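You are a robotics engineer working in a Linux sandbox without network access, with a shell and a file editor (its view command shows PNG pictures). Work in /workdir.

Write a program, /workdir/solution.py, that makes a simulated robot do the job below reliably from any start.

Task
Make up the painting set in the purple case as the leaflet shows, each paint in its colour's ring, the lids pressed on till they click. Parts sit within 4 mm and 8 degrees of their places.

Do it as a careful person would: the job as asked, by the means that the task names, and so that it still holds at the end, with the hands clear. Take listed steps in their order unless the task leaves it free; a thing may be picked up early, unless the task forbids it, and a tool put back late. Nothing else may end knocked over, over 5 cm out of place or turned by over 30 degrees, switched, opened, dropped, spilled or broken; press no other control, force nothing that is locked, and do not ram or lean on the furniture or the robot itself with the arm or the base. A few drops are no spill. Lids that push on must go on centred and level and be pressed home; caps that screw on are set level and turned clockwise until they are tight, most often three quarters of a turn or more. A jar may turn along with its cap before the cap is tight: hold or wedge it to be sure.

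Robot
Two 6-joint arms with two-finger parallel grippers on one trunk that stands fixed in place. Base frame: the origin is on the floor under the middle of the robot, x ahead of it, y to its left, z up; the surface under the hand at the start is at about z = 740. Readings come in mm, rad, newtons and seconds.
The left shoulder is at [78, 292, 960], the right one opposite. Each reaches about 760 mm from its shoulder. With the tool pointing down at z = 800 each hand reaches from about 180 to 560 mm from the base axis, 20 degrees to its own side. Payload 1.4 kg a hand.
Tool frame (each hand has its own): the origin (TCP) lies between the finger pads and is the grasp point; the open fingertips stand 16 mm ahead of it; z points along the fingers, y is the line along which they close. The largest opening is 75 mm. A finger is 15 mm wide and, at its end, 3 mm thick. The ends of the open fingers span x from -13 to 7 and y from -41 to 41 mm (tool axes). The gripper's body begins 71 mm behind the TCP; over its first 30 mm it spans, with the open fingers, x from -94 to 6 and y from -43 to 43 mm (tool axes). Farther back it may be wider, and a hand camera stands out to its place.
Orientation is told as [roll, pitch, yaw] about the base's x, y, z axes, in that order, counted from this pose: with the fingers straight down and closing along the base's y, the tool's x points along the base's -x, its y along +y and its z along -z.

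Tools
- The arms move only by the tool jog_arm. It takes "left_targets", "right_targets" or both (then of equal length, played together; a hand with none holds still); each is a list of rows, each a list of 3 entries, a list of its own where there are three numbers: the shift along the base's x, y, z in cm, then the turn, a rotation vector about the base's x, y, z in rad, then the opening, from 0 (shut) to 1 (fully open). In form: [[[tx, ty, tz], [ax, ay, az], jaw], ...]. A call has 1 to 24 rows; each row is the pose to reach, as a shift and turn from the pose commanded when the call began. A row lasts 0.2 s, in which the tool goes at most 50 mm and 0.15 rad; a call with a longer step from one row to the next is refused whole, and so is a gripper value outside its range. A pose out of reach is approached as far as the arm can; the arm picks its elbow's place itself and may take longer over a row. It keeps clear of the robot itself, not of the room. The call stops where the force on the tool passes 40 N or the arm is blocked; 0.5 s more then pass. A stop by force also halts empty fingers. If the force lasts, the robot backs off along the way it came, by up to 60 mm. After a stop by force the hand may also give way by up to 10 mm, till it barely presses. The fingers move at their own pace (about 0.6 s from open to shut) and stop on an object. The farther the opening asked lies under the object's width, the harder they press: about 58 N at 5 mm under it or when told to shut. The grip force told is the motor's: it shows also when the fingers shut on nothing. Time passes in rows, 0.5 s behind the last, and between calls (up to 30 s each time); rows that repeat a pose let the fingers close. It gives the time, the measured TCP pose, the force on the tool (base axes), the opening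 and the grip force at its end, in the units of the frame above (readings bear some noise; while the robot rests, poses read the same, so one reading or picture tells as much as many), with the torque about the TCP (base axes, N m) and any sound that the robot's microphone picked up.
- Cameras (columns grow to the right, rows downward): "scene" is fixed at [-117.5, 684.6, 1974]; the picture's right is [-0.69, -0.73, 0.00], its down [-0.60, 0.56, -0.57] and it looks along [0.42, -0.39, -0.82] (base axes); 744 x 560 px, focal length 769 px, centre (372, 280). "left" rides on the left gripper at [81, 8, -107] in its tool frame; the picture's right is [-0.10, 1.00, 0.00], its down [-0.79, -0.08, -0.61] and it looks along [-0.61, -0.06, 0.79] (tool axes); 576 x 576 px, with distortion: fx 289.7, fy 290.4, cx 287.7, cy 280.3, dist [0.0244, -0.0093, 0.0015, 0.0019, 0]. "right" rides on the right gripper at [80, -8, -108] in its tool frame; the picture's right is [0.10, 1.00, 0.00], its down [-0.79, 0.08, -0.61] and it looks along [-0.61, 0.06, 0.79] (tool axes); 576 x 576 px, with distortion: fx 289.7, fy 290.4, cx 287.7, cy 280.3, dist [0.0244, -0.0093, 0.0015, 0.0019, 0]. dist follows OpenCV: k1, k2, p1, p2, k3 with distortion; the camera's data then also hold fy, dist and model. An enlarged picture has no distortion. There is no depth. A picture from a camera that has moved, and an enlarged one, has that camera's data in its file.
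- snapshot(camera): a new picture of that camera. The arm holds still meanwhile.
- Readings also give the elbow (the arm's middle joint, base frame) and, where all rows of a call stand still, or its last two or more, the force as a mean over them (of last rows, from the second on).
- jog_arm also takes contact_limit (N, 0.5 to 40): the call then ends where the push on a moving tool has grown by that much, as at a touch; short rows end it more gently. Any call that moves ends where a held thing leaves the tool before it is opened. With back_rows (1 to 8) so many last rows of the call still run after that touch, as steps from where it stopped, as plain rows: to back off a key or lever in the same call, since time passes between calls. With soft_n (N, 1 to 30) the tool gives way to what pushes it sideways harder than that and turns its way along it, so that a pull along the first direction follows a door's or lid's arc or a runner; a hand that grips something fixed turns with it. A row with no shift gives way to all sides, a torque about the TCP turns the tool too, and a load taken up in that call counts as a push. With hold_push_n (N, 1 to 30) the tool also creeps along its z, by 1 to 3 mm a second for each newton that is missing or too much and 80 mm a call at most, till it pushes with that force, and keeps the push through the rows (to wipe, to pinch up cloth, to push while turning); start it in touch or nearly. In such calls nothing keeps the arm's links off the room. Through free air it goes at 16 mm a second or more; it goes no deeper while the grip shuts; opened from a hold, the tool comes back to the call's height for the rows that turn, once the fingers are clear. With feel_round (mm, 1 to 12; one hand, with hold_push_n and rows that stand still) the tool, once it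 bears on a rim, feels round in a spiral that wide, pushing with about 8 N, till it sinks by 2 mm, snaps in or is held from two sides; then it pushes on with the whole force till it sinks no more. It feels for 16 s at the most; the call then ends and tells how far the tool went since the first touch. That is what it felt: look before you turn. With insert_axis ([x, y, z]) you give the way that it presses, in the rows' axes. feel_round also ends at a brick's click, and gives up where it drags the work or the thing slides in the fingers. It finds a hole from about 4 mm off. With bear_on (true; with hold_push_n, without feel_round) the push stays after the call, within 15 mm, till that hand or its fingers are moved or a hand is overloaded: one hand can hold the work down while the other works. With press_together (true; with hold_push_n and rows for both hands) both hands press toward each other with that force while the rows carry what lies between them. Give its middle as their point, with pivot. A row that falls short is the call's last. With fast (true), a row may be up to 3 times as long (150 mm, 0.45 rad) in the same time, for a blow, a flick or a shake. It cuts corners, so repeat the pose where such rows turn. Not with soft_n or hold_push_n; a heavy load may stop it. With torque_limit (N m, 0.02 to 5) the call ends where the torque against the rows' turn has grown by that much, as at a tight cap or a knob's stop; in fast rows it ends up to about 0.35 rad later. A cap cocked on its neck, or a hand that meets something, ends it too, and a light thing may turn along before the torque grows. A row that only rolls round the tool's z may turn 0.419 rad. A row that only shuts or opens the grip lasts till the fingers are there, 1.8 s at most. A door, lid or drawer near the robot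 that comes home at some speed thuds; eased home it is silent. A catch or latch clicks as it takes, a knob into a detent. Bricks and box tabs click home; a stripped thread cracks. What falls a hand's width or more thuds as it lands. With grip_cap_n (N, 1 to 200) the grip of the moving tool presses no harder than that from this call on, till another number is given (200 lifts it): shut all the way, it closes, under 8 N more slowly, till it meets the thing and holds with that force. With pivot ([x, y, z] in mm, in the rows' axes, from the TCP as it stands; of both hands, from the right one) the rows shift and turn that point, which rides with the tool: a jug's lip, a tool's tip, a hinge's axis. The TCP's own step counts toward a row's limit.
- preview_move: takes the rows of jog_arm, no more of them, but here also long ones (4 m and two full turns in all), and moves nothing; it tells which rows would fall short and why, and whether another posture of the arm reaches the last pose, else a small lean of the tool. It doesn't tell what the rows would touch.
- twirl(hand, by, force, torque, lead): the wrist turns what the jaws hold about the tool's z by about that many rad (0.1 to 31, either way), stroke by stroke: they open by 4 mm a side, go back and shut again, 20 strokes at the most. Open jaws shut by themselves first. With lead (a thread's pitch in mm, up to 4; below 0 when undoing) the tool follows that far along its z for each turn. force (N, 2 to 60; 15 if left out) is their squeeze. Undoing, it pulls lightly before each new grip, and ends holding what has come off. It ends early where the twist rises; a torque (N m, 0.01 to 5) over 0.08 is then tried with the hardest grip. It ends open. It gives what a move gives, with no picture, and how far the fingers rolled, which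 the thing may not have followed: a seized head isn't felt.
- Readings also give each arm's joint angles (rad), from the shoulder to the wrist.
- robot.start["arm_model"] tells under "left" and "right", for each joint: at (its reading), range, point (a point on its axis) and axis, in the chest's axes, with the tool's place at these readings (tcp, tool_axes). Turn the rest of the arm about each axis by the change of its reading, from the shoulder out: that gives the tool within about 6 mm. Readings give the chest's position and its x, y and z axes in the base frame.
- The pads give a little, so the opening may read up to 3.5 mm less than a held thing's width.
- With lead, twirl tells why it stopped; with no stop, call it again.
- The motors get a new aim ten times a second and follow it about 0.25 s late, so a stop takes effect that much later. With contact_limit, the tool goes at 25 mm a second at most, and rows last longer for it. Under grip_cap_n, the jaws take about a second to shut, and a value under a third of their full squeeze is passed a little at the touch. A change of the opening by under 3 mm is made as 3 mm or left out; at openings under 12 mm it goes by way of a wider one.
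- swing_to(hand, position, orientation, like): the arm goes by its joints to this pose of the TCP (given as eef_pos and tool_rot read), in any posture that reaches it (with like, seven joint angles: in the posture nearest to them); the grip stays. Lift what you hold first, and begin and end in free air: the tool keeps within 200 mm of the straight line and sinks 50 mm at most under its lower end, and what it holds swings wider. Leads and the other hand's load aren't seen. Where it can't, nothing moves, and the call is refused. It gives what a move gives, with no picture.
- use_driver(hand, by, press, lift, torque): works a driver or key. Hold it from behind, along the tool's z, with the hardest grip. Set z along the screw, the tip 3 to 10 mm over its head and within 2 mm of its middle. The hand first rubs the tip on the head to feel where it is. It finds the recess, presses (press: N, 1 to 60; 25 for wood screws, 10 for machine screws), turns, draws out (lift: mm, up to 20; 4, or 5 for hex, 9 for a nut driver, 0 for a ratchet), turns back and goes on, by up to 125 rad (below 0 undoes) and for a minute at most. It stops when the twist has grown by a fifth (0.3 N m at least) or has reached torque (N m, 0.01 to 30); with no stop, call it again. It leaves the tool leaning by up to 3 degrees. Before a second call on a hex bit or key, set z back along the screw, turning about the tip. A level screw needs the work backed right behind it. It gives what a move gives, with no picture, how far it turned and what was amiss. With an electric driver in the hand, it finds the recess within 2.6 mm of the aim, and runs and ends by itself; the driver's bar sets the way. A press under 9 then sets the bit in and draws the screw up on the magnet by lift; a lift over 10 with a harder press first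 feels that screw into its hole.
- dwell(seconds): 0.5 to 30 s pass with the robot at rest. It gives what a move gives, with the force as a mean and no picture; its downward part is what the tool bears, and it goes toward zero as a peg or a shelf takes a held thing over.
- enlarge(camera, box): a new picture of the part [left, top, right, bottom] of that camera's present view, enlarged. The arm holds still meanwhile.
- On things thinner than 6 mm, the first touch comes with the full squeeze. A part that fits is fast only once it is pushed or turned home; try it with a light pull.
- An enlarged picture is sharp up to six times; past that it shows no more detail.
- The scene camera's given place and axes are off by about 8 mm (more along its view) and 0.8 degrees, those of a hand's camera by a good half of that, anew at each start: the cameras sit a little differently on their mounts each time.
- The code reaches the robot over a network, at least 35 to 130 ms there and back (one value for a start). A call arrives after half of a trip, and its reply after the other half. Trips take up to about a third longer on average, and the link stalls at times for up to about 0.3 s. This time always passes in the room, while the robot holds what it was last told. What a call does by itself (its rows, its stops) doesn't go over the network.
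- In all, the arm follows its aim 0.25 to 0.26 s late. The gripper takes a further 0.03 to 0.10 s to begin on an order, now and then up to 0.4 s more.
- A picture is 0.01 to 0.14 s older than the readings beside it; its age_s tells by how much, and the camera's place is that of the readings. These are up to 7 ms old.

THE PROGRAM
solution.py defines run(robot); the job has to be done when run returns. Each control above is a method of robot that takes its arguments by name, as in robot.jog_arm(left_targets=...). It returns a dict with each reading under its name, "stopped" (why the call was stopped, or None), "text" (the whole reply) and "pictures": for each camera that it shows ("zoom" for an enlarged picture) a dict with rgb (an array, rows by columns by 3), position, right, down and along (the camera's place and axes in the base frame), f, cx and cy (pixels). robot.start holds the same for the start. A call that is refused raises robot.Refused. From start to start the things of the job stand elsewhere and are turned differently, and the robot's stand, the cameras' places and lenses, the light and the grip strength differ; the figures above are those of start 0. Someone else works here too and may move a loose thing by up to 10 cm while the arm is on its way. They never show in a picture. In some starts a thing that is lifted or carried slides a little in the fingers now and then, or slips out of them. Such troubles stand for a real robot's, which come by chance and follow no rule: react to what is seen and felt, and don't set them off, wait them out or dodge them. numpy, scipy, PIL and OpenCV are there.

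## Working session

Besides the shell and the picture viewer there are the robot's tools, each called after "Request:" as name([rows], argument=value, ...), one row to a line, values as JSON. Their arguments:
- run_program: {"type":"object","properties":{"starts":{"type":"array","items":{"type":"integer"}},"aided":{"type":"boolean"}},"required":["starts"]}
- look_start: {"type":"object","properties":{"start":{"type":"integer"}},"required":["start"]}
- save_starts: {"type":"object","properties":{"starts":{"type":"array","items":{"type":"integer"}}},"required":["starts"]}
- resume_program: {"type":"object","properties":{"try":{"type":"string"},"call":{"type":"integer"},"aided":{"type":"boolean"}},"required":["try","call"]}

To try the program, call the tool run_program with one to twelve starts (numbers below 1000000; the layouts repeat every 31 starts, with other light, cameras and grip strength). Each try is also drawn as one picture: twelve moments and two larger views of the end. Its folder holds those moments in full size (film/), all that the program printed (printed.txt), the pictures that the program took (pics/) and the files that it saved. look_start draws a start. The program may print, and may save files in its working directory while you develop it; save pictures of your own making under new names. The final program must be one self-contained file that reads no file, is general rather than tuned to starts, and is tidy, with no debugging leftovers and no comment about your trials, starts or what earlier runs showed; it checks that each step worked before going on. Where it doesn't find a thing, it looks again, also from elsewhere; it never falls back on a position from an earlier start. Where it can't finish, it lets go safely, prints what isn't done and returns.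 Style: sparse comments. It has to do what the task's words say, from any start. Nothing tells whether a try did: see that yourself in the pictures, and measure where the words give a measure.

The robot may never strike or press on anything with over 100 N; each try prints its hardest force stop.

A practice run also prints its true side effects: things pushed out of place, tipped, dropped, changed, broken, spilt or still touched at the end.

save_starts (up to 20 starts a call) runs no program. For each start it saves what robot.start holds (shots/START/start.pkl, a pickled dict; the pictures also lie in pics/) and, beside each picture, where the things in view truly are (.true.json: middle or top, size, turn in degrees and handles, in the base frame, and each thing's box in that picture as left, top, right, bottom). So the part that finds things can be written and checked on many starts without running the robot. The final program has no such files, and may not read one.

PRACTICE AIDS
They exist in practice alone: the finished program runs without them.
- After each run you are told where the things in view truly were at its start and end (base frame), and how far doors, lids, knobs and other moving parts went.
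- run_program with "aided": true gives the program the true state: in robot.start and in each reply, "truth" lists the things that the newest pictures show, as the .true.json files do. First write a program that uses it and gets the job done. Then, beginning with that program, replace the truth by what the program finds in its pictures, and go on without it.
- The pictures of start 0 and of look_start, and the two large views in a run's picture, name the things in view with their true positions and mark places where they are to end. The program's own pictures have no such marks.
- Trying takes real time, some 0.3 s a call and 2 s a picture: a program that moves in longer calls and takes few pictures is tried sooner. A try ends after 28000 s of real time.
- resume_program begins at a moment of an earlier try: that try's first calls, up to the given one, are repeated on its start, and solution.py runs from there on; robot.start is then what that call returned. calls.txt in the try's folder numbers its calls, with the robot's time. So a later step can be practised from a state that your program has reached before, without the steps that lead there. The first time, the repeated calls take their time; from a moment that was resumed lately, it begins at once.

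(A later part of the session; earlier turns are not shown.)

```bash
cd /workdir; cat src/70_job.py
```

```text
STEPS = (list(FIGURES), ["brush"], list(PAINTS), ["lid"])
GRIP, POISE = 25.0, 12.0
# How a part is edged in: its tip in degrees, mm short of the wall, and the pushes to the wall and down in N.
EDGING = {"brush": (3.0, 3.5, 0.8, 0.6), "lid": (11.0, -2.5, -0.6, 1.2), "other": (9.0, 2.5, 1.0, 0.7)}
# Row by row: mm below the mouth, and the shares of these four.
STROKE = np.array([[0.5, 1, 1, 0, 0], [0.5, 1, 1, 0, 0.6], [0.5, 1, 1, 0, 1], [0.7, 1, 0.6, 0.3, 1],
                   [1, 1, 0.2, 0.7, 1], [1, 1, 0, 1, 1], [1, 1, 0, 1, 1], [1.5, 0.8, 0, 1, 1], [2, 0.55, 0, 1, 1],
                   [3, 0.3, 0, 0.8, 1], [5, 0.1, 0, 0.5, 1], [8, 0, 0, 0.2, 0.8], [9, 0, 0, 0, 0.6]])
# Stroke by stroke: mm by which to aim beyond the place, as distance is what the camera judges worst.
BEYOND = (0, -1.5, 0, 1.5, -3, 3)


def ready(hand):
    return pose((320, 300 * SIDE[hand], 930), attitude(0, 10 * DEG))


def mouth(model):
    """How far above its end a part meets its place."""
    return 9.5 if model.name == "lid" else FOAM - FLOOR


def tipped(T, u, shift, degrees):
    """T shifted along the level direction u, with its edge on that side tipped down."""
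    return nudged(T, np.r_[shift * u, degrees * DEG * np.cross(UP, u)])


def succeeds(label, action, *arguments):
    try:
        action(*arguments)
    except (Setback, np.linalg.LinAlgError) as setback:
        print(f"{label}: {setback}")
        note("SETBACK", label, str(setback)[:30])  # dev
        return False
    return True


class Job:
    """One arm works at a time; `held` is the pose in its tool frame of what it holds."""

    def __init__(self, robot):
        self.rig = Rig(robot)
        self.cal = self.rig.cal
        self.world = World(self.cal)
        self.sight = Sight(self.rig, self.world)
        self.planner = Planner(self.world)
        self.hand, self.held, self.first_case = None, None, None

    # Getting about

    def use(self, hand):
        """Brings this arm out over the table, or none, and the other out of its way."""
        if self.hand not in (None, hand):
            self.travel(ready(self.hand))
            self.rig.go(self.hand, PARKED)
            self.hand = None
        if hand != self.hand:
            self.hand = hand
            self.rig.go(hand, self.cal.joints(hand, ready(hand))[0])

    def stations(self, T, part=None, jaw=0.0):
        """The way up, across and down to a tool pose, no higher than needed."""
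        hand, here = self.hand, self.rig.tool(self.hand)
        P = self.planner.points(hand, np.eye(4), max(self.rig.opening(hand), jaw))
        if part:
            P = np.r_[P, apply(self.held, body_points(part.model))]
        H = cv2.dilate(self.world.heights(part), disc(6))
        for detour, z in itertools.product((False, True), np.arange(TABLE + 20, TABLE + 200, 7.0)):
            tops = [raised(S, max(z - S[2, 3], 0)) for S in (here, T)]
            if detour:
                tops.insert(1, sweep(hand, *tops, 3)[1])
                tops[1][0, 3] = 380
            way = np.concatenate([sweep(hand, A, B, 40) for A, B in zip(tops, tops[1:])])
            if self.world.clearance(H, apply(self.cal.tool(hand, self.rig.joints(hand, way)), P)).min() > 14:
                break
        return tops[int(tops[0][2, 3] < here[2, 3] + 1):] + [T] * int(tops[-1][2, 3] > T[2, 3] + 1)

    def travel(self, T, rest=0):
        self.rig.move(self.hand, *self.stations(T, jaw=75), jaw=75, rest=rest)

    def rise(self, height, jaw=None):
        rig, hand = self.rig, self.hand
        rig.play(hand, np.r_[[rig.sent(hand)] * 2, rig.route(hand, [raised(rig.tool(hand), height)], 15)], jaw)

    # Looking

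    def close_up(self, model, T, margin=1.5):
        return self.rig.look_at(self.hand, apply(T, body_points(model) * [margin, margin, 1]))

    def vantage(self, hand, xy, distance, heading, tilt):
        """A tool pose within reach from which a spot shows clear of the fingers, or None."""
        target, mount = np.r_[xy, TABLE], self.cal.mount(hand)
        d, H = target - root(hand), self.world.heights()
        for f, lean, more in itertools.product((1, 0.7, 0.4), (0, 12, -12, 24, -24, -36, -48), (0, 40)):
            R = attitude(np.arctan2(d[1], d[0]) + heading * f * DEG, (tilt + lean) * DEG)
            T = pose(target - R @ apply(mount, (distance + more) * unit(np.array([0, -0.42, 1]))), R)
            q, spare = self.cal.joints(hand, T)
            free = T[2, 3] > TABLE + 110 and self.world.clearance(H, self.planner.points(hand, T, 75.0)) > 40
            eye = (T @ mount)[:3, 3]
            free &= norm((T[:3, 3] - root(hand))[:2]) > 200 and eye[0] > 140
            free &= not behind_platform(eye, target - [45, 0, 0] - eye)
            if free and spare > 12 and (abs(q - (LOW + HIGH) / 2) < (HIGH - LOW) / 2 - 0.03).all():
                return T
        return None

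    def overlook(self, xy, heading=0):
        """A picture of a spot from a hand above it, or None."""
        for hand in sorted(SIDE, key=lambda h: norm(root(h)[:2] - xy) - 200 * (h == self.hand)):
            T = self.vantage(hand, xy, 300, heading, 15)
            if T is not None:
                self.use(hand)
                self.travel(T, rest=4)
                return self.rig.look(hand)
        return None

    def spot_case(self, view):
        """Looks for the case anywhere in a view."""
        T = view and find_case(view, self.cal.camera(view))
        if T is None:
            return False
        self.cal.x[40:] = T[0, 3], T[1, 3], yaw_of(T)
        self.cal.loosen_case(40)
        closer = self.rig.look_at(view.name, self.sight.round_case())
        return self.sight.case(closer, self.sight.bodies(), rough=True) is not None

    def locate_case(self):
        self.use(None)
        if not (self.spot_case(self.rig.look("scene")) or
                any(self.spot_case(self.overlook(np.array([420.0, y]))) for y in (0, 200, -200))):
            raise Setback("the case was not found")

    def calibrate(self, hand):
        self.use(hand)
        fingers = 0
        for heading, tilt, distance in ((0, 20, 360), (70, 10, 300), (35, 45, 330), (-35, 45, 330), (-70, 10, 300)):
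            T = self.vantage(hand, self.cal.case()[:2, 3], distance, heading, tilt)
            if T is not None:
                self.rig.move(hand, T, rest=4)
                view = self.rig.look(hand)
                if self.sight.case(view, rough=True) is None:
                    self.spot_case(view)
                fingers += fingers < 2 and self.sight.fingers(view)

    def survey(self):
        """Looks over the table with the scene camera, tile by tile."""
        self.use(None)
        world, size = self.world, np.array([240.0, 440.0])
        lows = [np.array([x, y]) for x in 130 + size[0] * np.arange(3) for y in -610 + size[1] * np.arange(3)]
        tile = rectangle(-55, size[0] + 55, -55, size[1] + 55)
        views = [self.rig.look_at("scene", tile + [*low, TABLE]) for low in lows]
        world.seen[:] = False
        for view in views + [self.rig.look("scene")] * (world.leaflet is None):
            world.chart(view, self.cal.camera(view))
        if world.leaflet is None:
            world.find_leaflet()
        for view, low in zip(views, lows):
            self.sight.scan(view, low - 70, low + size + 70)

    def look_for(self, part, xy, heading=0):
        view = self.overlook(xy, heading)
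        if view:
            self.world.chart(view, self.cal.camera(view))
            self.sight.scan(view, xy - 230, xy + 230)
            if part.pose is None:
                self.sight.seek(view, part, xy)
        return part.pose is not None

    def search(self, part):
        """Looks where the part was last, then from afar, then all over the table and on the case."""
        world, case = self.world, self.cal.case()[:2, 3]
        if part.near is not None:
            if self.look_for(part, part.near) or self.look_for(part, part.near, 45):
                return
            self.survey()
        spots = vec(*np.meshgrid((220, 390, 560, 730), np.arange(-600, 601, 150))).reshape(-1, 2)
        spots = list(spots[world.behind_leaflet(spots) < 0])
        while spots and part.pose is None:
            spots.sort(key=lambda xy: world.unseen(xy) / 10 - norm(xy - (case if part.near is None else part.near)))
            self.look_for(part, spots.pop())
        if part.pose is None and not self.look_for(part, case):
            part.setbacks += 2
            raise Setback("it was not found")

    def in_place(self, parts):
        """Those of the parts that show in their places, from one side or another."""
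        seen = []
        for heading in (0, 50, -50):
            view = len(seen) < len(parts) and self.overlook(self.cal.case()[:2, 3], heading)
            if view and (self.sight.case(view, self.sight.bodies()) is not None or self.spot_case(view)):
                seen += [p for p in parts if p not in seen and self.sight.seated(view, p.model, p.place)]
        return seen

    # Taking

    def plan(self, part, before=None):
        move = self.planner.plan(part, self.world.places(part.model.name), self.hand, before)
        if move is None:
            part.setbacks += 2
            raise Setback("there is no way to take it")
        note("PLAN", part.model.name, part.xy, move.hand, np.arccos(-move.grasp[2, 2]) / DEG, getattr(move, "place", "drag"), move.cost)  # dev
        return move

    def approach(self, part):
        """Brings the open hand over the part and sights it there till it is seen at rest; gives the move to make."""
        move = self.plan(part)
        for _ in range(5):
            self.use(move.hand)
            first, hover, jaw = part.xy, self.planner.lookout(move.hand, part.pose @ move.grasp), max(move.opening, 50)
            if not self.rig.arrive(move.hand, *self.stations(hover, jaw=jaw), jaw=jaw):
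                part.tried.append(hover[:3, :3])
                move = self.plan(part)
                continue
            for margin in (3.0, 2.0, 2.0):
                last, T = part.pose, self.sight.lying(self.close_up(part.model, part.pose, margin), part)
                if T is None:
                    part.tried.append(hover[:3, :3])
                    raise Setback("it is not where it was")
                self.world.put(part, T)
                if margin < 3 and norm(between(last, part.pose)[:2]) < 2.5:
                    break
            else:
                continue
            move = self.plan(part, move if norm(part.xy - first) < 20 else None)
            T = part.pose @ move.grasp
            off = between(hover, self.planner.lookout(move.hand, T))
            if move.hand == self.hand and norm(off[:3]) < 12 and norm(off[3:]) < 6 * DEG:
                if not self.planner.hidden(move.hand, T) or self.rig.arrive(move.hand, raised(T, HOVER)):
                    return move
        raise Setback("the hand does not come to rest over it")

    def descend(self, part, move, top=HOVER):
        """Comes down from the hover, and does so again while the hand is seen to be off its mark."""
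        rig, hand, rows = self.rig, self.hand, np.zeros((0, 6))
        for _ in range(3):
            T = part.pose @ move.grasp
            rig.play(hand, np.r_[rows, rig.descent(hand, T, top)], move.opening)
            hidden = self.planner.hidden(hand, T)
            seen = part.pose if hidden else self.sight.in_jaws(self.close_up(part.model, part.pose), part)
            if seen is None:
                raise Setback("it does not show between the fingers")
            part.pose, tool = settled(seen), rig.tool(hand)
            off = between(tool, part.pose @ move.grasp)
            across = off[:3] @ tool[:3, 1]
            note("around", off[:3], across, off[3:] / DEG, "miss", between(tool, T)[:3], rig.miss[:3])  # dev
            amiss = norm((off[:3] - across * tool[:3, 1]) * [1, 1, 1.3])
            if amiss < 2.6 and abs(across) < 4 and norm(off[3:]) < 7 * DEG:
                return
            if norm(off[:3]) > 25 or norm(off[3:]) > 30 * DEG:
                raise Setback("it is not between the fingers")
            rig.miss[:3] += 0.8 * between(tool, T)[:3].clip(-6, 6)
            top, rows = 30, rig.route(hand, [raised(tool, 30)], 15)
        if off[2] < -3.8:
            raise Setback("something holds the hand up")

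    def pick(self, part, move):
        """Grips the part, and does so again higher up where the fingers would meet the foam too soon."""
        rig, hand = self.rig, self.hand
        for left in (2, 1, 0):
            rig.grip(hand, GRIP)
            note("gripped", rig.opening(hand), move.width, rig.state[hand + "_gripper_force"])  # dev
            if not -5 < (rig.opening(hand) - move.width) / (3 if upset(part.pose) else 1) < 4:
                raise Setback("the fingers missed it")
            self.held = inv(rig.tool(hand)) @ part.pose
            self.held[1, 3] = inv(move.grasp)[1, 3]
            if not self.planner.hidden(hand, rig.tool(hand)):
                self.sight_hold(part)
            lack = self.lack_of_room(part) if move.place and left else 0
            if lack <= 0:
                return
            note("REGRIP", part.model.name, lack)  # dev
            part.pose = level(rig.tool(hand) @ self.held, part.pose[2, 3])
            self.held, move.grasp = None, raised(move.grasp, min(0.7 * lack + 1.2, 4))
            self.rise(30, move.opening)
            self.descend(part, move, 30)

    def lack_of_room(self, part):
        """By how many mm the fingers sit too low on the held part to take it far enough into its hole."""
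        if part.model.name in COUNTS:
            return 0.0
        return mouth(part.model) - short_of_home(part.model) - finger_room(self.held, self.rig.opening(self.hand))

    def sight_hold(self, part):
        """Takes note of how the part sits in the fingers; gives the picture, or None where it does not show."""
        view = self.close_up(part.model, self.rig.tool(self.hand) @ self.held)
        held = self.sight.in_hand(view, part, self.held)
        if held is None:
            return None
        self.held = held
        return view

    def drag(self, part, move):
        """Draws the part along in short strokes, for as long as it is seen to follow."""
        rig, hand = self.rig, self.hand
        T, first = raised(part.pose @ move.grasp, -move.GAP), part.pose
        for stroke in range(3):
            way = move.STROKE * (stroke + np.array([[0, 0, 0, 0, 0.15, 0.5, 0.85, 1, 1]]).T)
            bear = move.FORCE * (0.4 * (way > 0) * move.pull - UP)
            bear[:2] *= 1 if stroke else np.array([[0], [0.5]])
            q = rig.joints(hand, pose(rig.miss[:3] + way * move.pull) @ T)
            rig.play(hand, rig.led(q + rig.push(hand, q, (0, 0, 16), bear)))
            part.pose = led = pose((rig.tool(hand) - T)[:3, 3] * [1, 1, 0]) @ first
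            seen = self.sight.in_jaws(self.close_up(part.model, part.pose, 2), part)
            note("DRAG", part.model.name, "tool", (rig.tool(hand) - T)[:3, 3], "part", None if seen is None else between(first, seen) * [1, 1, 1, 57, 57, 57])  # dev
            if seen is not None:
                part.pose = level(seen, first[2, 3])
            if seen is None or norm(between(led, seen)[:2]) > 7:
                break
        self.rise(40)
        if between(first, part.pose)[:3] @ move.pull < 5:
            raise Setback("it does not follow the fingertips")

    # Placing

    def carry(self, part, T):
        self.rig.arrive(self.hand, *self.stations(T @ inv(self.held), part), step=35)

    def check_hold(self, move):
        if abs(self.rig.opening(self.hand) - move.width) > 8:
            raise Setback("it has left the fingers")

    def release(self):
        self.held = None
        self.rise(40, self.rig.opening(self.hand) + RELEASE)

    def set_down(self, part, goal):
        rig, hand = self.rig, self.hand
        self.carry(part, raised(goal, 20))
        if self.sight_hold(part) is None and rig.opening(hand) < 5:
            raise Setback("it does not show in the fingers")
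        rig.play(hand, rig.descent(hand, raised(goal, -3) @ inv(self.held), 23))
        T = pose(np.r_[(rig.tool(hand) @ self.held)[:2, 3], goal[2, 3]], goal[:3, :3])
        part.pose = T if slant(T) > 65 else level(T, self.world.ground(part.model, T))
        rig.play(hand, [rig.sent(hand)] * 2, rig.opening(hand) + RELEASE)
        self.release()

    def low_side(self, part, move, tip, attempt):
        """The level direction, square to the grip, in which the part's leading edge is to lie, and its tip."""
        top, maps = raised(self.cal.case() @ move.goal, mouth(part.model)), self.planner.maps(part)
        ahead = unit(np.cross((top @ inv(self.held))[:3, 1], UP))
        sides = np.array([ahead, -ahead])
        # Pushes are to undo the case's drift; a brush leads with its handle, as the bristles would climb the wall.
        bias = sides @ (self.cal.case() - self.first_case)[:3, 3] / 10
        bias[(sides @ top[:3, 1] > 0) & (part.model.name == "brush")] = np.inf
        for tip in (tip, tip / 2, 0):
            T = np.array([raised(tipped(top, u, 0, tip), 2) for u in sides]) @ inv(self.held)
            costs = self.planner.strain(self.hand, T, move.width, maps, -1) + bias
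            note("sides", costs)  # dev
            if np.isfinite(costs).any():
                return sides[costs.argsort()[attempt // 2 % 2 if costs.max() < 20 else 0]], tip
        raise Setback("its place is out of reach with this hold")

    def poise(self, part, move, offset):
        """Holds the part over its place, at `offset` of the mouth; gives the mouth's pose as it shows from there."""
        rig, hand, model = self.rig, self.hand, part.model
        top, from_above = raised(move.goal, mouth(model)), False
        for left in (2, 1, 0):
            self.carry(part, offset(self.cal.case() @ top))
            view = self.sight_hold(part)
            if view is None:
                raise Setback("it does not show in the fingers")
            now = rig.tool(hand) @ self.held
            self.cal.loosen_case(0 if from_above else 1)
            case = self.sight.case(rig.look(hand), self.sight.bodies(part) + [(model, now)])
            if case is None and left and not from_above:
                from_above = True
                self.sight_from_above(part)
                continue
            case = self.cal.case() if case is None else case
            off = between(now, offset(case @ top))
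            if norm(off[:3]) < 7 and norm(off[3:]) < 6 * DEG:
                break
        note("poise", off[:3], off[3:] / DEG, "miss", rig.miss[:3])  # dev
        end = self.sight.under_lid(view, case @ move.goal, now) if model.name == "lid" else case @ move.goal
        return raised(end, mouth(model))

    def sight_from_above(self, part):
        """Rises and finds the case anew, where it does not show from low over it."""
        rig, hand = self.rig, self.hand
        rig.arrive(hand, raised(rig.tool(hand), 60))
        self.cal.loosen_case(3)
        bodies = self.sight.bodies(part) + [(part.model, rig.tool(hand) @ self.held)]
        if self.sight.case(rig.look(hand), bodies) is None:
            if not any(self.spot_case(rig.look(name)) for name in ("scene", hand)):
                raise Setback("the case is not where it was")

    def edge_in(self, part, move, attempt, aside):
        """One stroke: dips the leading edge, slides it to the wall and levels the part as it sinks.

        Aims `aside` mm along the grip. Gives where the part has got to from the mouth of its place."""
        rig, hand, model = self.rig, self.hand, part.model
        tip, short, across, down = EDGING.get(model.name, EDGING["other"])
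        u, tip = self.low_side(part, move, tip, attempt)
        top = self.poise(part, move, lambda T: raised(tipped(T, u, -short, tip), POISE))
        grip = rig.tool(hand)[:3, 1]
        goal = pose(aside * grip + BEYOND[attempt] * np.cross(grip, UP)) @ top
        # A nearly straight arm cannot level the part all the way.
        least = np.clip((10 - self.cal.joints(hand, goal @ inv(self.held))[1]) / 3.5, 0, 3)
        T = np.array([raised(tipped(goal, u, -short * s, max(tip * t, least)), -depth) for depth, t, s, _, _ in STROKE])
        T = T @ inv(self.held)
        q = rig.joints(hand, pose(rig.miss[:3]) @ T)
        q = q + rig.push(hand, q, self.held[:3, 3], across * STROKE[:, 3:4] * u - down * STROKE[:, 4:] * UP)
        succeeds(model.name, rig.play, hand, np.r_[rig.descent(hand, T[0], POISE + STROKE[0, 0]), rig.led(q)])
        self.check_hold(move)
        end = between(top, rig.tool(hand) @ self.held)
        note("EDGE", model.name, "u", u[:2], "end", end[:3], end[3:] / DEG)  # dev
        return end[:3]

    def press(self, move):
        """Bears straight down on the held lid, harder each time; gives whether it has clicked."""
        rig, hand, clicks = self.rig, self.hand, self.rig.clicks
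        for force in (22, 28, 34):
            bear = rig.push(hand, rig.q(hand), self.held[:3, 3], -force * UP)
            rows = rig.sent(hand) + np.array([0, 0, 0.3, 0.6, 0.85, 1, 1, 0.6, 0.25, 0])[:, None] * bear
            note("PRESS", force)  # dev
            # A lid that is home holds the arm up, which may end the call.
            with contextlib.suppress(Setback):
                rig.play(hand, rows, 0, grip_cap_n=200)
            if rig.clicks > clicks:
                return True
            self.check_hold(move)
        return False

    def insert(self, part, move):
        rig, lid, clicks = self.rig, part.model.name == "lid", self.rig.clicks
        aside = 0.0
        for attempt in range(len(BEYOND)):
            end = self.edge_in(part, move, attempt, aside)
            sunk, aside = end[2] < -3.2, np.clip(aside - 0.6 * end @ rig.tool(self.hand)[:3, 1], -3, 3)
            if (rig.clicks > clicks or sunk and self.press(move)) if lid else sunk:
                break
            if self.lack_of_room(part) > 1.5:
                raise Setback("the fingers sit too low on it")
            if attempt and end[2] > 5:
                raise Setback("something is in the way")
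        else:
            raise Setback("it does not go home")
        part.pose, part.place = self.cal.case() @ move.goal, move.place
        self.release()
        view = rig.look(self.hand)
        self.cal.loosen_case(2)
        self.sight.case(view, self.sight.bodies())
        if not (self.sight.seated(view, part.model, part.place) or lid or self.in_place([part])):
            part.lose()
            raise Setback("it does not show in its place")

    # The job

    def transfer(self, part):
        """Takes the part to its place, or a stage nearer to it."""
        move = self.approach(part)
        part.tried.append((part.pose @ move.grasp)[:3, :3])
        self.descend(part, move)
        if isinstance(move, Drag):
            self.drag(part, move)
        elif move.place:
            self.pick(part, move)
            self.insert(part, move)
        else:
            self.pick(part, move)
            self.set_down(part, move.goal)
        part.tried.pop()

    def recover(self, part=None):
        """Lifts the hand clear and puts back what it still holds; the part is then to be looked for."""
        rig, hand = self.rig, self.hand
        if hand:
            self.rise(40, rig.opening(hand) + RELEASE if self.held is None else 0)
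        if self.held is not None and rig.opening(hand) < 5:
            part.pose, self.held = level(rig.tool(hand) @ self.held), None
        if self.held is not None:
            self.set_down(part, self.planner.refuge(hand, part, self.held))
            self.locate_case()
        if part and not part.place:
            part.lose()

    def urgency(self, part):
        """Missing parts come first, then far ones, while the case is low, then those beside the arm in use."""
        if part.pose is None:
            return -(part.setbacks // 3), np.inf
        return -(part.setbacks // 3), part.range * 10 if part.range > 640 else SIDE[self.hand or "left"] * part.xy[1]

    def next_part(self):
        for names in STEPS:
            todo = [p for p in self.world.kit if p.model.name in names and not p.place and p.setbacks < 6]
            todo = [p for p in todo if self.world.places(p.model.name)]
            if todo:
                return max(todo, key=self.urgency)
        return None

    def work(self, part):
        if not succeeds(part.model.name, self.search if part.pose is None else self.transfer, part):
            part.setbacks += 1
            any(succeeds(part.model.name, self.recover, part) for _ in range(3))
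            self.held = None
            if part.setbacks > 1:
                succeeds("review", self.review)

    def prepare(self):
        self.recover()
        for hand in SIDE:
            self.rig.go(hand, PARKED)
        self.hand = None
        self.locate_case()
        for hand in SIDE:
            self.calibrate(hand)
        self.first_case = self.cal.case()
        self.survey()
        for part in self.world.kit:
            if part.pose is None:
                self.work(part)

    def review(self):
        """Looks the set over; what does not show in its place is to be done again."""
        lidded = [p.place for p in self.world.parts if p.model.name == "lid"]
        parts = [p for p in self.world.parts if p.place and not (p.model.name in PAINTS and p.place in lidded)]
        seen = self.in_place(parts)
        amiss = [p for p in parts if p not in seen]
        for part in amiss:
            if part.model.name != "lid":
                part.lose()
        if amiss:
            raise Setback("not seen in place: " + ", ".join(p.model.name for p in amiss))

    def run(self):
        if any(succeeds("start", self.prepare) for _ in range(3)):
            for _ in range(3):
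                for part in itertools.islice(iter(self.next_part, None), 70):
                    self.work(part)
                if succeeds("review", self.review) and all(part.place for part in self.world.kit):
                    break
                for part in self.world.kit:
                    part.setbacks = min(part.setbacks, 3)
        any(succeeds("end", self.use, None) for _ in range(3))
        undone = [p.model.name for p in self.world.kit if not p.place]
        print("Not done: " + ", ".join(undone) if undone else "The set is made up.")


def run(robot):
    Job(robot).run()
```

```bash
cd /workdir; cat src/57_plan.py; cat dev/x_upset.py
```

```text
HEADINGS = np.arange(36) * 10 * DEG
TILTS = np.array([0, 10, 19, 27, 34, 40, 45, 49, 52, 55, 58, 60, -14, -24, -32]) * DEG
PAD = resample(np.array([[5.7, 16.3], [-6.5, 16.3], [-46, -27.5], [5.7, -27.5]]), 0.5)
# A grip is rated with the whole pad and with parts of it, as the hand may stand high or off its mark.
SPANS = np.array([[-1, 1], [-1, 0.4], [-0.4, 1], [-1.2, 0], [0, 1.2]])
STOPOVER, STRETCHED = 9.0, 8.0
RELEASE, HOVER = 8.0, 45.0


def pad_span(tilt, height):
    """From the TCP: the pad's lowest level, and how far back and ahead it reaches within `height` above that."""
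    Q = np.insert(PAD, 1, 0, axis=1) @ attitude(0, tilt).T
    low = Q[:, 2].min()
    x = Q[Q[:, 2] <= low + height, 0]
    return low, x.min(), x.max()


def pinch(P, N, back, ahead):
    """For pads from x = back to ahead closing along y: the middle, the width, how askew the contacts push,
    and how near to a pad's end they lie, from 0 to 1."""
    inside = (P[:, 0] > back) & (P[:, 0] < ahead)
    if inside.sum() < 8:
        return 0.0, 0.0, np.pi, 1.0
    P, N = P[inside], N[inside]
    touch = [s * P[:, 1] > (s * P[:, 1]).max() - 0.35 for s in (1, -1)]
    width, (a, b) = np.ptp(P[:, 1]), [P[t, 0] for t in touch]
    skew = np.arctan2(max(a.min() - b.max(), b.min() - a.max(), 0), width)
    slope = max(np.arcsin(max(N[t, 0].min(), -N[t, 0].max(), 0)) for t in touch)
    outer = max(abs(x.mean() * 2 - back - ahead) for x in (a, b)) / (ahead - back)
    return (P[:, 1].max() + P[:, 1].min()) / 2, width, max(skew, 0.7 * slope), outer


class Grasps:
    """The ways to hold a part, as arrays; `pose` is the tool in the part's frame."""

    def __init__(self, model):
        rows = list(self.of_brush() if model.name == "brush" else self.of_upright(model))
        self.pose, self.heading, self.tilt, self.width, self.opening, self.cost = map(np.array, zip(*rows))
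        if model.name == "brush":
            self.twins = pose((0, 0, 5)) @ pose(R=ry(np.arange(-6, 7) * 12 * DEG)) @ pose((0, 0, -5))
        else:
            n = model.symmetry or len(HEADINGS)
            self.twins = flat(0, 0, np.arange(n) * 2 * np.pi / n, 0)

    @staticmethod
    def of_brush():
        for i in (9, 27):
            for j, tilt in enumerate(TILTS[:8]):
                low, back, ahead = pad_span(tilt, 4)
                for lean in np.arange(-4, 5) * 12 * DEG:
                    G = pose((0, 0, 5), rz(HEADINGS[i]) @ rx(lean)) @ pose((-(back + ahead) / 2, 0, -3.5 - low),
                                                                          attitude(0, tilt))
                    yield G, i, j, 10.0, 24.0, (lean / 0.5) ** 2

    @staticmethod
    def of_upright(model):
        rim, foot = resample(model.rim, 0.5), 3.0 if model.name == "lid" else 12.0 if model.name in PAINTS else 7.0
        for j, tilt in enumerate(TILTS):
            low, back, ahead = pad_span(tilt, min(model.height - 1.5 - foot, 9))
            _, far_back, far_ahead = pad_span(tilt, model.height + 2 - foot)
            half = min((ahead - back) / 2, 11)
            middle = back + half
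            for i, heading in enumerate(HEADINGS):
                P, N = rim @ rz(heading)[:2, :2], outward(rim) @ rz(heading)[:2, :2]
                options = []
                for shift in np.arange(-9, 10, 1.5) if model.symmetry else (0,):
                    pinches = [pinch(P, N, *span) for span in shift + half * SPANS]
                    askew = np.array([p[2] for p in pinches]) / (DEG * np.array([18, 18, 18, 26, 26]))
                    y, width, _, outer = pinches[0]
                    options.append(((askew ** 2).sum() + 4 * outer ** 4 + (shift / 12) ** 2, shift, y, width))
                cost, shift, y, width = min(options)
                x = shift - middle
                swept = P[(P[:, 0] > x + far_back - 3) & (P[:, 0] < x + far_ahead + 3), 1]
                if cost < 5:
                    yield (pose(R=rz(heading)) @ pose((x, y, foot - low), attitude(0, tilt)), i, j, width,
                           min(2 * abs(swept - y).max() + 14, 75), max(cost, 3 * cost - 4) + 2 * (tilt < 0))


class Move:
    """One pick and place: `grasp` is the tool in the part's frame; `goal` is a pose in the case or on the table."""

    def __init__(self, hand, grasps, i, goal, place, cost):
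        self.hand, self.index, self.goal, self.place, self.cost = hand, i, goal, place, cost
        self.grasp, self.width, self.opening = grasps.pose[i], grasps.width[i], grasps.opening[i]


class Drag:
    """Shut fingertips, GAP mm over a part's top at `grasp` in its frame, bear on it and draw it along by `pull`."""
    GAP, STROKE, FORCE = 4.0, 13.0, 3.0
    opening = 0.0

    def __init__(self, hand, grasp, pull, cost):
        self.hand, self.grasp, self.pull, self.cost = hand, grasp, pull, cost


class Planner:
    def __init__(self, world):
        self.world, self.cal = world, world.cal
        self.grasps = functools.lru_cache(Grasps)

    def points(self, hand, T, opening, margin=0.0):
        P, side = hand_points(self.cal.mount(hand))
        spread = (np.asarray(opening)[..., None] * side / 2)[..., None] * T[..., None, :3, 1]
        return apply(T, P) + spread - margin * (norm(P) > 55)[:, None] * UP

    def maps(self, part):
        H = self.world.heights(part)
        return H, cv2.dilate(H, disc(1.5)), cv2.dilate(H, disc(4))

    def hidden(self, hand, T, short=5.0):
        """Whether the platform hides from the hand's camera a spot so many mm short of the fingertips."""
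        eye = (T @ self.cal.mount(hand))[..., :3, 3]
        return np.any([behind_platform(e, T[..., :3, 3] - [short, 0, 10] - e) for e in (eye, eye + 50 * UP)], 0)

    def lookout(self, hand, T):
        """The hover over a tool pose, moved forward where the platform is in the camera's way."""
        ahead = max(PLATFORM[1, 0] + 15 - (T @ self.cal.mount(hand))[0, 3], 0) * self.hidden(hand, T)
        return pose((ahead, 0, HOVER)) @ T

    def strain(self, hand, T, opening, maps, margin=2.0):
        """The cost of standing at tool poses: infinite out of reach or in collision.

        All but the fingertips keep `margin` mm over things."""
        shape, T = T.shape[:-2], T.reshape(-1, 4, 4)
        opening, cost = np.broadcast_to(opening, shape).ravel(), np.full(len(T), np.inf)
        q, spare = inverse(hand, inv(self.cal.base(hand)) @ T)
        i = np.flatnonzero((spare > 0.5) & (q > LOW - 0.15).all(1) & (q < HIGH + 0.15).all(1))
        q, spare[i] = self.cal.joints(hand, T[i])
        both = np.array([q, self.cal.joints(hand, raised(T[i], 50))[0]])
        room = np.delete(np.minimum(both - LOW, HIGH - both), 2, axis=2).min((0, 2), initial=9)
        ok = (room > 0.03) & (spare[i] > 0.5) & (q[:, 2] < 2.6)
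        crowded = crowding(hand, forward(hand, both), opening[i])
        ok &= (crowded[0] < 0) & (crowded[1] < 20)
        cramp = 6 * self.hidden(hand, T[i]) + 3 * self.hidden(hand, T[i], 25) + (crowded + 6).clip(0).sum(0) / 4
        i, room, cramp = i[ok], room[ok], cramp[ok]
        for k in range(0, len(i), 2000):
            some = i[k:k + 2000]
            P = self.points(hand, T[some], opening[some], margin)
            tight, wide = [self.world.clearance(H, P) for H in maps[1:]]
            cost[some] = np.where(tight < 0, np.inf, 2.0 * (wide < 0) + (2 - tight).clip(0))
        tilt = np.arccos((-T[i, 2, 2]).clip(-1, 1))
        cramp += 4 * (1 - room / 0.25).clip(0) ** 2 + 6 * (1 - spare[i] / 20).clip(0) ** 3
        cost[i] += (tilt / 0.75) ** 4 + cramp
        return cost.reshape(shape)

    def plan(self, part, places, busy=None, before=None):
        """The first move of the cheapest way into one of the places, by way of the table where need be."""
        if isinstance(before, Drag):
            return before
        if upset(part.pose):
            return self.turn_up(part, before)
        model, case, maps, g = part.model, self.cal.case(), self.maps(part), self.grasps(part.model)
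        goals = np.concatenate([home(model, place) @ g.twins for place in places])
        around = [H + min(part.pose[2, 3] - self.world.ground(model, part.pose), 0) for H in maps]
        take, leave, target = {}, {}, {}
        for hand in SIDE:
            T = part.pose @ g.pose
            take[hand] = self.strain(hand, T, g.opening, around) + g.cost + 1.0 * (hand != busy) + part.wariness(T)
            if before:
                take[hand] += 8 * ((np.arange(len(T)) != before.index) | (hand != before.hand))
            kinds = np.flatnonzero((g.heading == 0) | bool(model.symmetry))
            T = raised(case @ goals, short_of_home(model))[:, None] @ g.pose[kinds]
            cost = 2 * self.strain(hand, T, g.width[kinds] + (2 if model.name == "brush" else RELEASE), maps, 4)
            tilt = TILTS[g.tilt[kinds]]
            cost += len(part.tried) * (tilt / 0.5) ** 2 + (tilt / DEG - 48).clip(0)
            leave[hand], target[hand] = np.full(len(g.pose), np.inf), np.zeros((len(g.pose), 2), int)
            if model.symmetry:
                leave[hand][kinds], target[hand][kinds, 0] = cost.min(0), cost.argmin(0)
            else:
                for n, k in enumerate(kinds):
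                    alike = g.tilt == g.tilt[k]
                    leave[hand][alike], target[hand][alike, 0] = cost[:, n].min(), cost[:, n].argmin()
                    target[hand][alike, 1] = g.heading[alike]
        moves = []
        for hand in SIDE:
            i = (take[hand] + leave[hand]).argmin()
            k, back = target[hand][i]
            moves.append(Move(hand, g, i, goals[k] @ flat(0, 0, -HEADINGS[back], 0), places[k // len(g.twins)],
                              take[hand][i] + leave[hand][i]))
        if min(m.cost for m in moves) > STOPOVER:
            moves += self.by_table(model, g, maps, take, leave)
        best, easiest = min(moves, key=lambda m: m.cost), min(cost.min() for cost in take.values())
        if model.name != "brush" and easiest > STRETCHED and (part.range > 620 or np.isinf(best.cost)):
            drag = min((self.drag(hand, part, around) for hand in SIDE), key=lambda m: m.cost + 2 * (m.hand != busy))
            best = drag if drag.cost < easiest + 3 else best
        return best if np.isfinite(best.cost) else None

    def by_table(self, model, g, maps, take, leave):
        spots = self.world.bare_spots(maps[0], model.radius + 12)
        if not len(spots):
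            return []
        turned = (np.arange(len(HEADINGS))[:, None] + g.heading) % len(HEADINGS)
        costs = {}
        for hand in SIDE:
            table = np.full((len(spots), len(HEADINGS), len(TILTS)), np.inf, np.float32)
            for j in set(g.tilt):
                alike = np.flatnonzero(g.tilt == j)
                i = alike[g.cost[alike].argmin()]
                T = flat(spots[:, :1], spots[:, 1:], HEADINGS - HEADINGS[g.heading[i]]) @ g.pose[i]
                table[:, :, j] = self.strain(hand, T, g.opening[alike].max(), maps)
            costs[hand] = table[:, turned, g.tilt]
        to_go = dict(leave)
        for _ in range(3):
            onward = np.min([(costs[h] + to_go[h] + g.cost).min(2) for h in SIDE], 0) + STOPOVER
            via = {h: (costs[h] + onward[..., None]).reshape(-1, len(g.pose)) for h in SIDE}
            to_go = {h: np.minimum(leave[h], via[h].min(0)) for h in SIDE}
        moves = []
        for hand in SIDE:
            total = take[hand] + via[hand].min(0)
            i = total.argmin()
            spot, k = divmod(via[hand][:, i].argmin(), len(HEADINGS))
            moves.append(Move(hand, g, i, flat(*spots[spot], HEADINGS[k]), None, total[i]))
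        return moves

    def turn_up(self, part, before):
        """The move that turns an upset part furthest toward its foot; one that is upside down ends on its edge.

        The part is gripped like a lid that lies at its middle or lower, on two walls that stand upright."""
        model, g = part.model, copy.copy(self.grasps(MODELS["lid"]))
        middle, body = middle_of(model, part.pose), apply(part.pose, body_points(model))
        depths = np.minimum([12, 7, 2, -2], middle[2] - body[:, 2].min())
        around = [H + min(body[:, 2].min() - self.world.grounds(model, middle[:2])[0], 0) for H in self.maps(part)]
        T = (pose(middle - depths[:, None, None] * UP) @ g.pose).reshape(-1, 4, 4)
        across = (body - middle) @ T[:, :3, 1].T
        T[:, :3, 3] += T[:, :3, 1] * (across.max(0) + across.min(0))[:, None] / 2
        g.pose, g.width = inv(part.pose) @ T, np.ptp(across, axis=0)
        g.opening = np.minimum(g.width + 18, 75)
        left = slant(attitude(0, TILTS[:, None]) @ inv(g.pose)[:, :3, :3]).min(0)
        cost = (left - 15).clip(0) / 2 + (T[:, :3, 1] @ part.pose[:3, 2] / 0.2) ** 2 + (g.width - 50).clip(0) / 3
        cost += np.repeat([0, 1, 3, 8], len(T) // 4) + part.wariness(T)
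        moves = []
        for hand in SIDE:
            total = cost + self.strain(hand, T, g.opening, around)
            if before:
                total += 4 * ((np.arange(len(T)) != before.index) | (hand != before.hand))
            moves.append(Move(hand, g, total.argmin(), None, None, total.min()))
        best = min(moves, key=lambda m: m.cost)
        best.goal = self.refuge(best.hand, part, inv(best.grasp))
        return best if np.isfinite(best.cost) else None

    def refuge(self, hand, part, held):
        """The easiest pose on the table in which to let the held part go, as near upright as may be."""
        maps, width = self.maps(part), np.ptp(apply(held, body_points(part.model))[:, 1])
        spots = self.world.bare_spots(maps[0], part.model.radius + 20)
        spots = spots[norm(spots - root(hand)[:2]) < 680]
        turns = resting(part.model, attitude(HEADINGS[:, None], TILTS).reshape(-1, 3, 3) @ held[:3, :3])
        goals = np.r_[part.pose[None], (flat(spots[:, :1], spots[:, 1:]) @ turns).reshape(-1, 4, 4)]
        gaps = np.array([[0], [3], [7]])
        cost = self.strain(hand, raised(goals, gaps) @ inv(held), width + 2 * RELEASE, maps) + gaps / 2
        way, reach = [norm(goals[:, :2, 3] - xy) for xy in (part.xy, root(hand)[:2])]
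        gap, i = divmod(np.argmin(cost + slant(goals) / 2 + way / 100 + (reach - 430).clip(0) / 40), len(goals))
        return raised(goals[i], gaps[gap, 0])

    def drag(self, hand, part, maps):
        """The best way to draw a part toward an arm, if possible by its far edge. The hand lies on its side."""
        model, inward = part.model, unit((root(hand) - part.pose[:3, 3]) * [1, 1, 0])
        azimuth, slants = np.arctan2(-inward[1], -inward[0]), np.arange(45, 73, 3) * DEG
        R = np.concatenate([attitude(azimuth + s * np.pi / 2, 0, -s * slants) for s in (1, -1)])
        tips = R[:, :, 2] * 16.3 - R[:, :, 1] * np.sign(R[:, 2:, 1]) * 2.7
        rim, best = lifted(model.rim, 0) @ part.pose[:3, :3].T, Drag(hand, None, None, np.inf)
        angles = np.array([0, 25, -25, 50, -50]) * DEG
        for angle, (beyond, doubt) in itertools.product(angles, ((5, 0), (2, 2), (-6, 7))):
            pull = rz(angle) @ inward
            path = pose(np.linspace(0, 3 * Drag.STROKE, 5)[:, None] * pull)
            front = part.pose[:3, 3] + 1.15 * rim[rim @ pull > 0] + 1.5 * UP
            if self.world.clearance(maps[0], apply(path, front)).min() < 0:
                continue
            edge = (rim[abs(rim @ np.cross(UP, pull)) < 5] @ -pull).max()
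            T = pose(part.pose[:3, 3] + UP * model.height - (edge + beyond) * pull - tips, R)
            cost = self.strain(hand, path[:, None] @ T, 0.0, maps, 4).max(0)
            cost += doubt + (angle / 0.5) ** 2 + part.wariness(T)
            if cost.min() < best.cost:
                best = Drag(hand, inv(part.pose) @ raised(T[cost.argmin()], Drag.GAP), pull, cost.min())
        return best


def short_of_home(model):
    """How far above its end a part is let go, so that the fingers stay off the case."""
    return 3.0 if model.name in FIGURES or model.name == "brush" else 0.0


class Job(Job):
    def mend(self, part):
        part.lose(); part.setbacks = 0; part.tried = []
        note("MEND", part.model.name)
        for _ in range(9):
            self.work(part)
            if part.pose is not None and not upset(part.pose):
                if part.model.name != "lid":
                    self.work(part)
                    if not part.place: continue
                else:
                    view = self.overlook(part.xy)
                    fit = self.sight.closer(view, part.model, part.pose)
                    if not fit or upset(fit.pose): part.lose(); continue
                break
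        note("MENDED", part.model.name, part.place, part.pose is not None and part.xy, part.setbacks)

    def flip(self, part, stages, axis=0):
        global face_agrees
        real, face_agrees = face_agrees, lambda *a: True
        part.pose = part.pose @ pose((0, 0, part.model.height), rz(axis * DEG) @ ry(np.pi) @ rz(-axis * DEG))
        for _ in range(stages):
            if part.pose is not None and upset(part.pose): self.work(part)
        face_agrees = real
        self.mend(part)

    def lean(self, part, k):
        move = self.approach(part)
        if not getattr(move, "place", None): return
        self.descend(part, move); self.pick(part, move)
        case = self.cal.case(); R = (case @ move.goal)[:3, :3]
        spots = [(60, 109), (165, 40), (-165, -40), (-60, -109), (-60, 109), (60, -109)]
        maps = self.planner.maps(part)
        for s in spots[k:] + spots[:k]:
            goal = pose(apply(case, [*s, RIM + 3]), R)
            if self.planner.strain(self.hand, goal @ inv(self.held), 60, maps) < 6: break
        self.set_down(part, goal)
        self.mend(part)

    def run(self):
        self.prepare()
        w = self.world; k = int(abs(self.cal.case()[1, 3])) % 6
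        near = lambda names: min((p for n in names for p in w.loose(n)), key=lambda p: abs(p.range - 430))
        succeeds("x", self.flip, near(["lid"]), 2)
        succeeds("x", self.lean, near(["frog", "paw", "heart", "butterfly"]), k)
        p = near(["star", "daisy"])
        succeeds("x", self.flip, p, 2 - k % 2, 144 * (p.model.name == "star"))
        if k % 3 == 0: succeeds("x", self.flip, near(["blue", "green", "yellow"]), 1)
        self.use(None)
```

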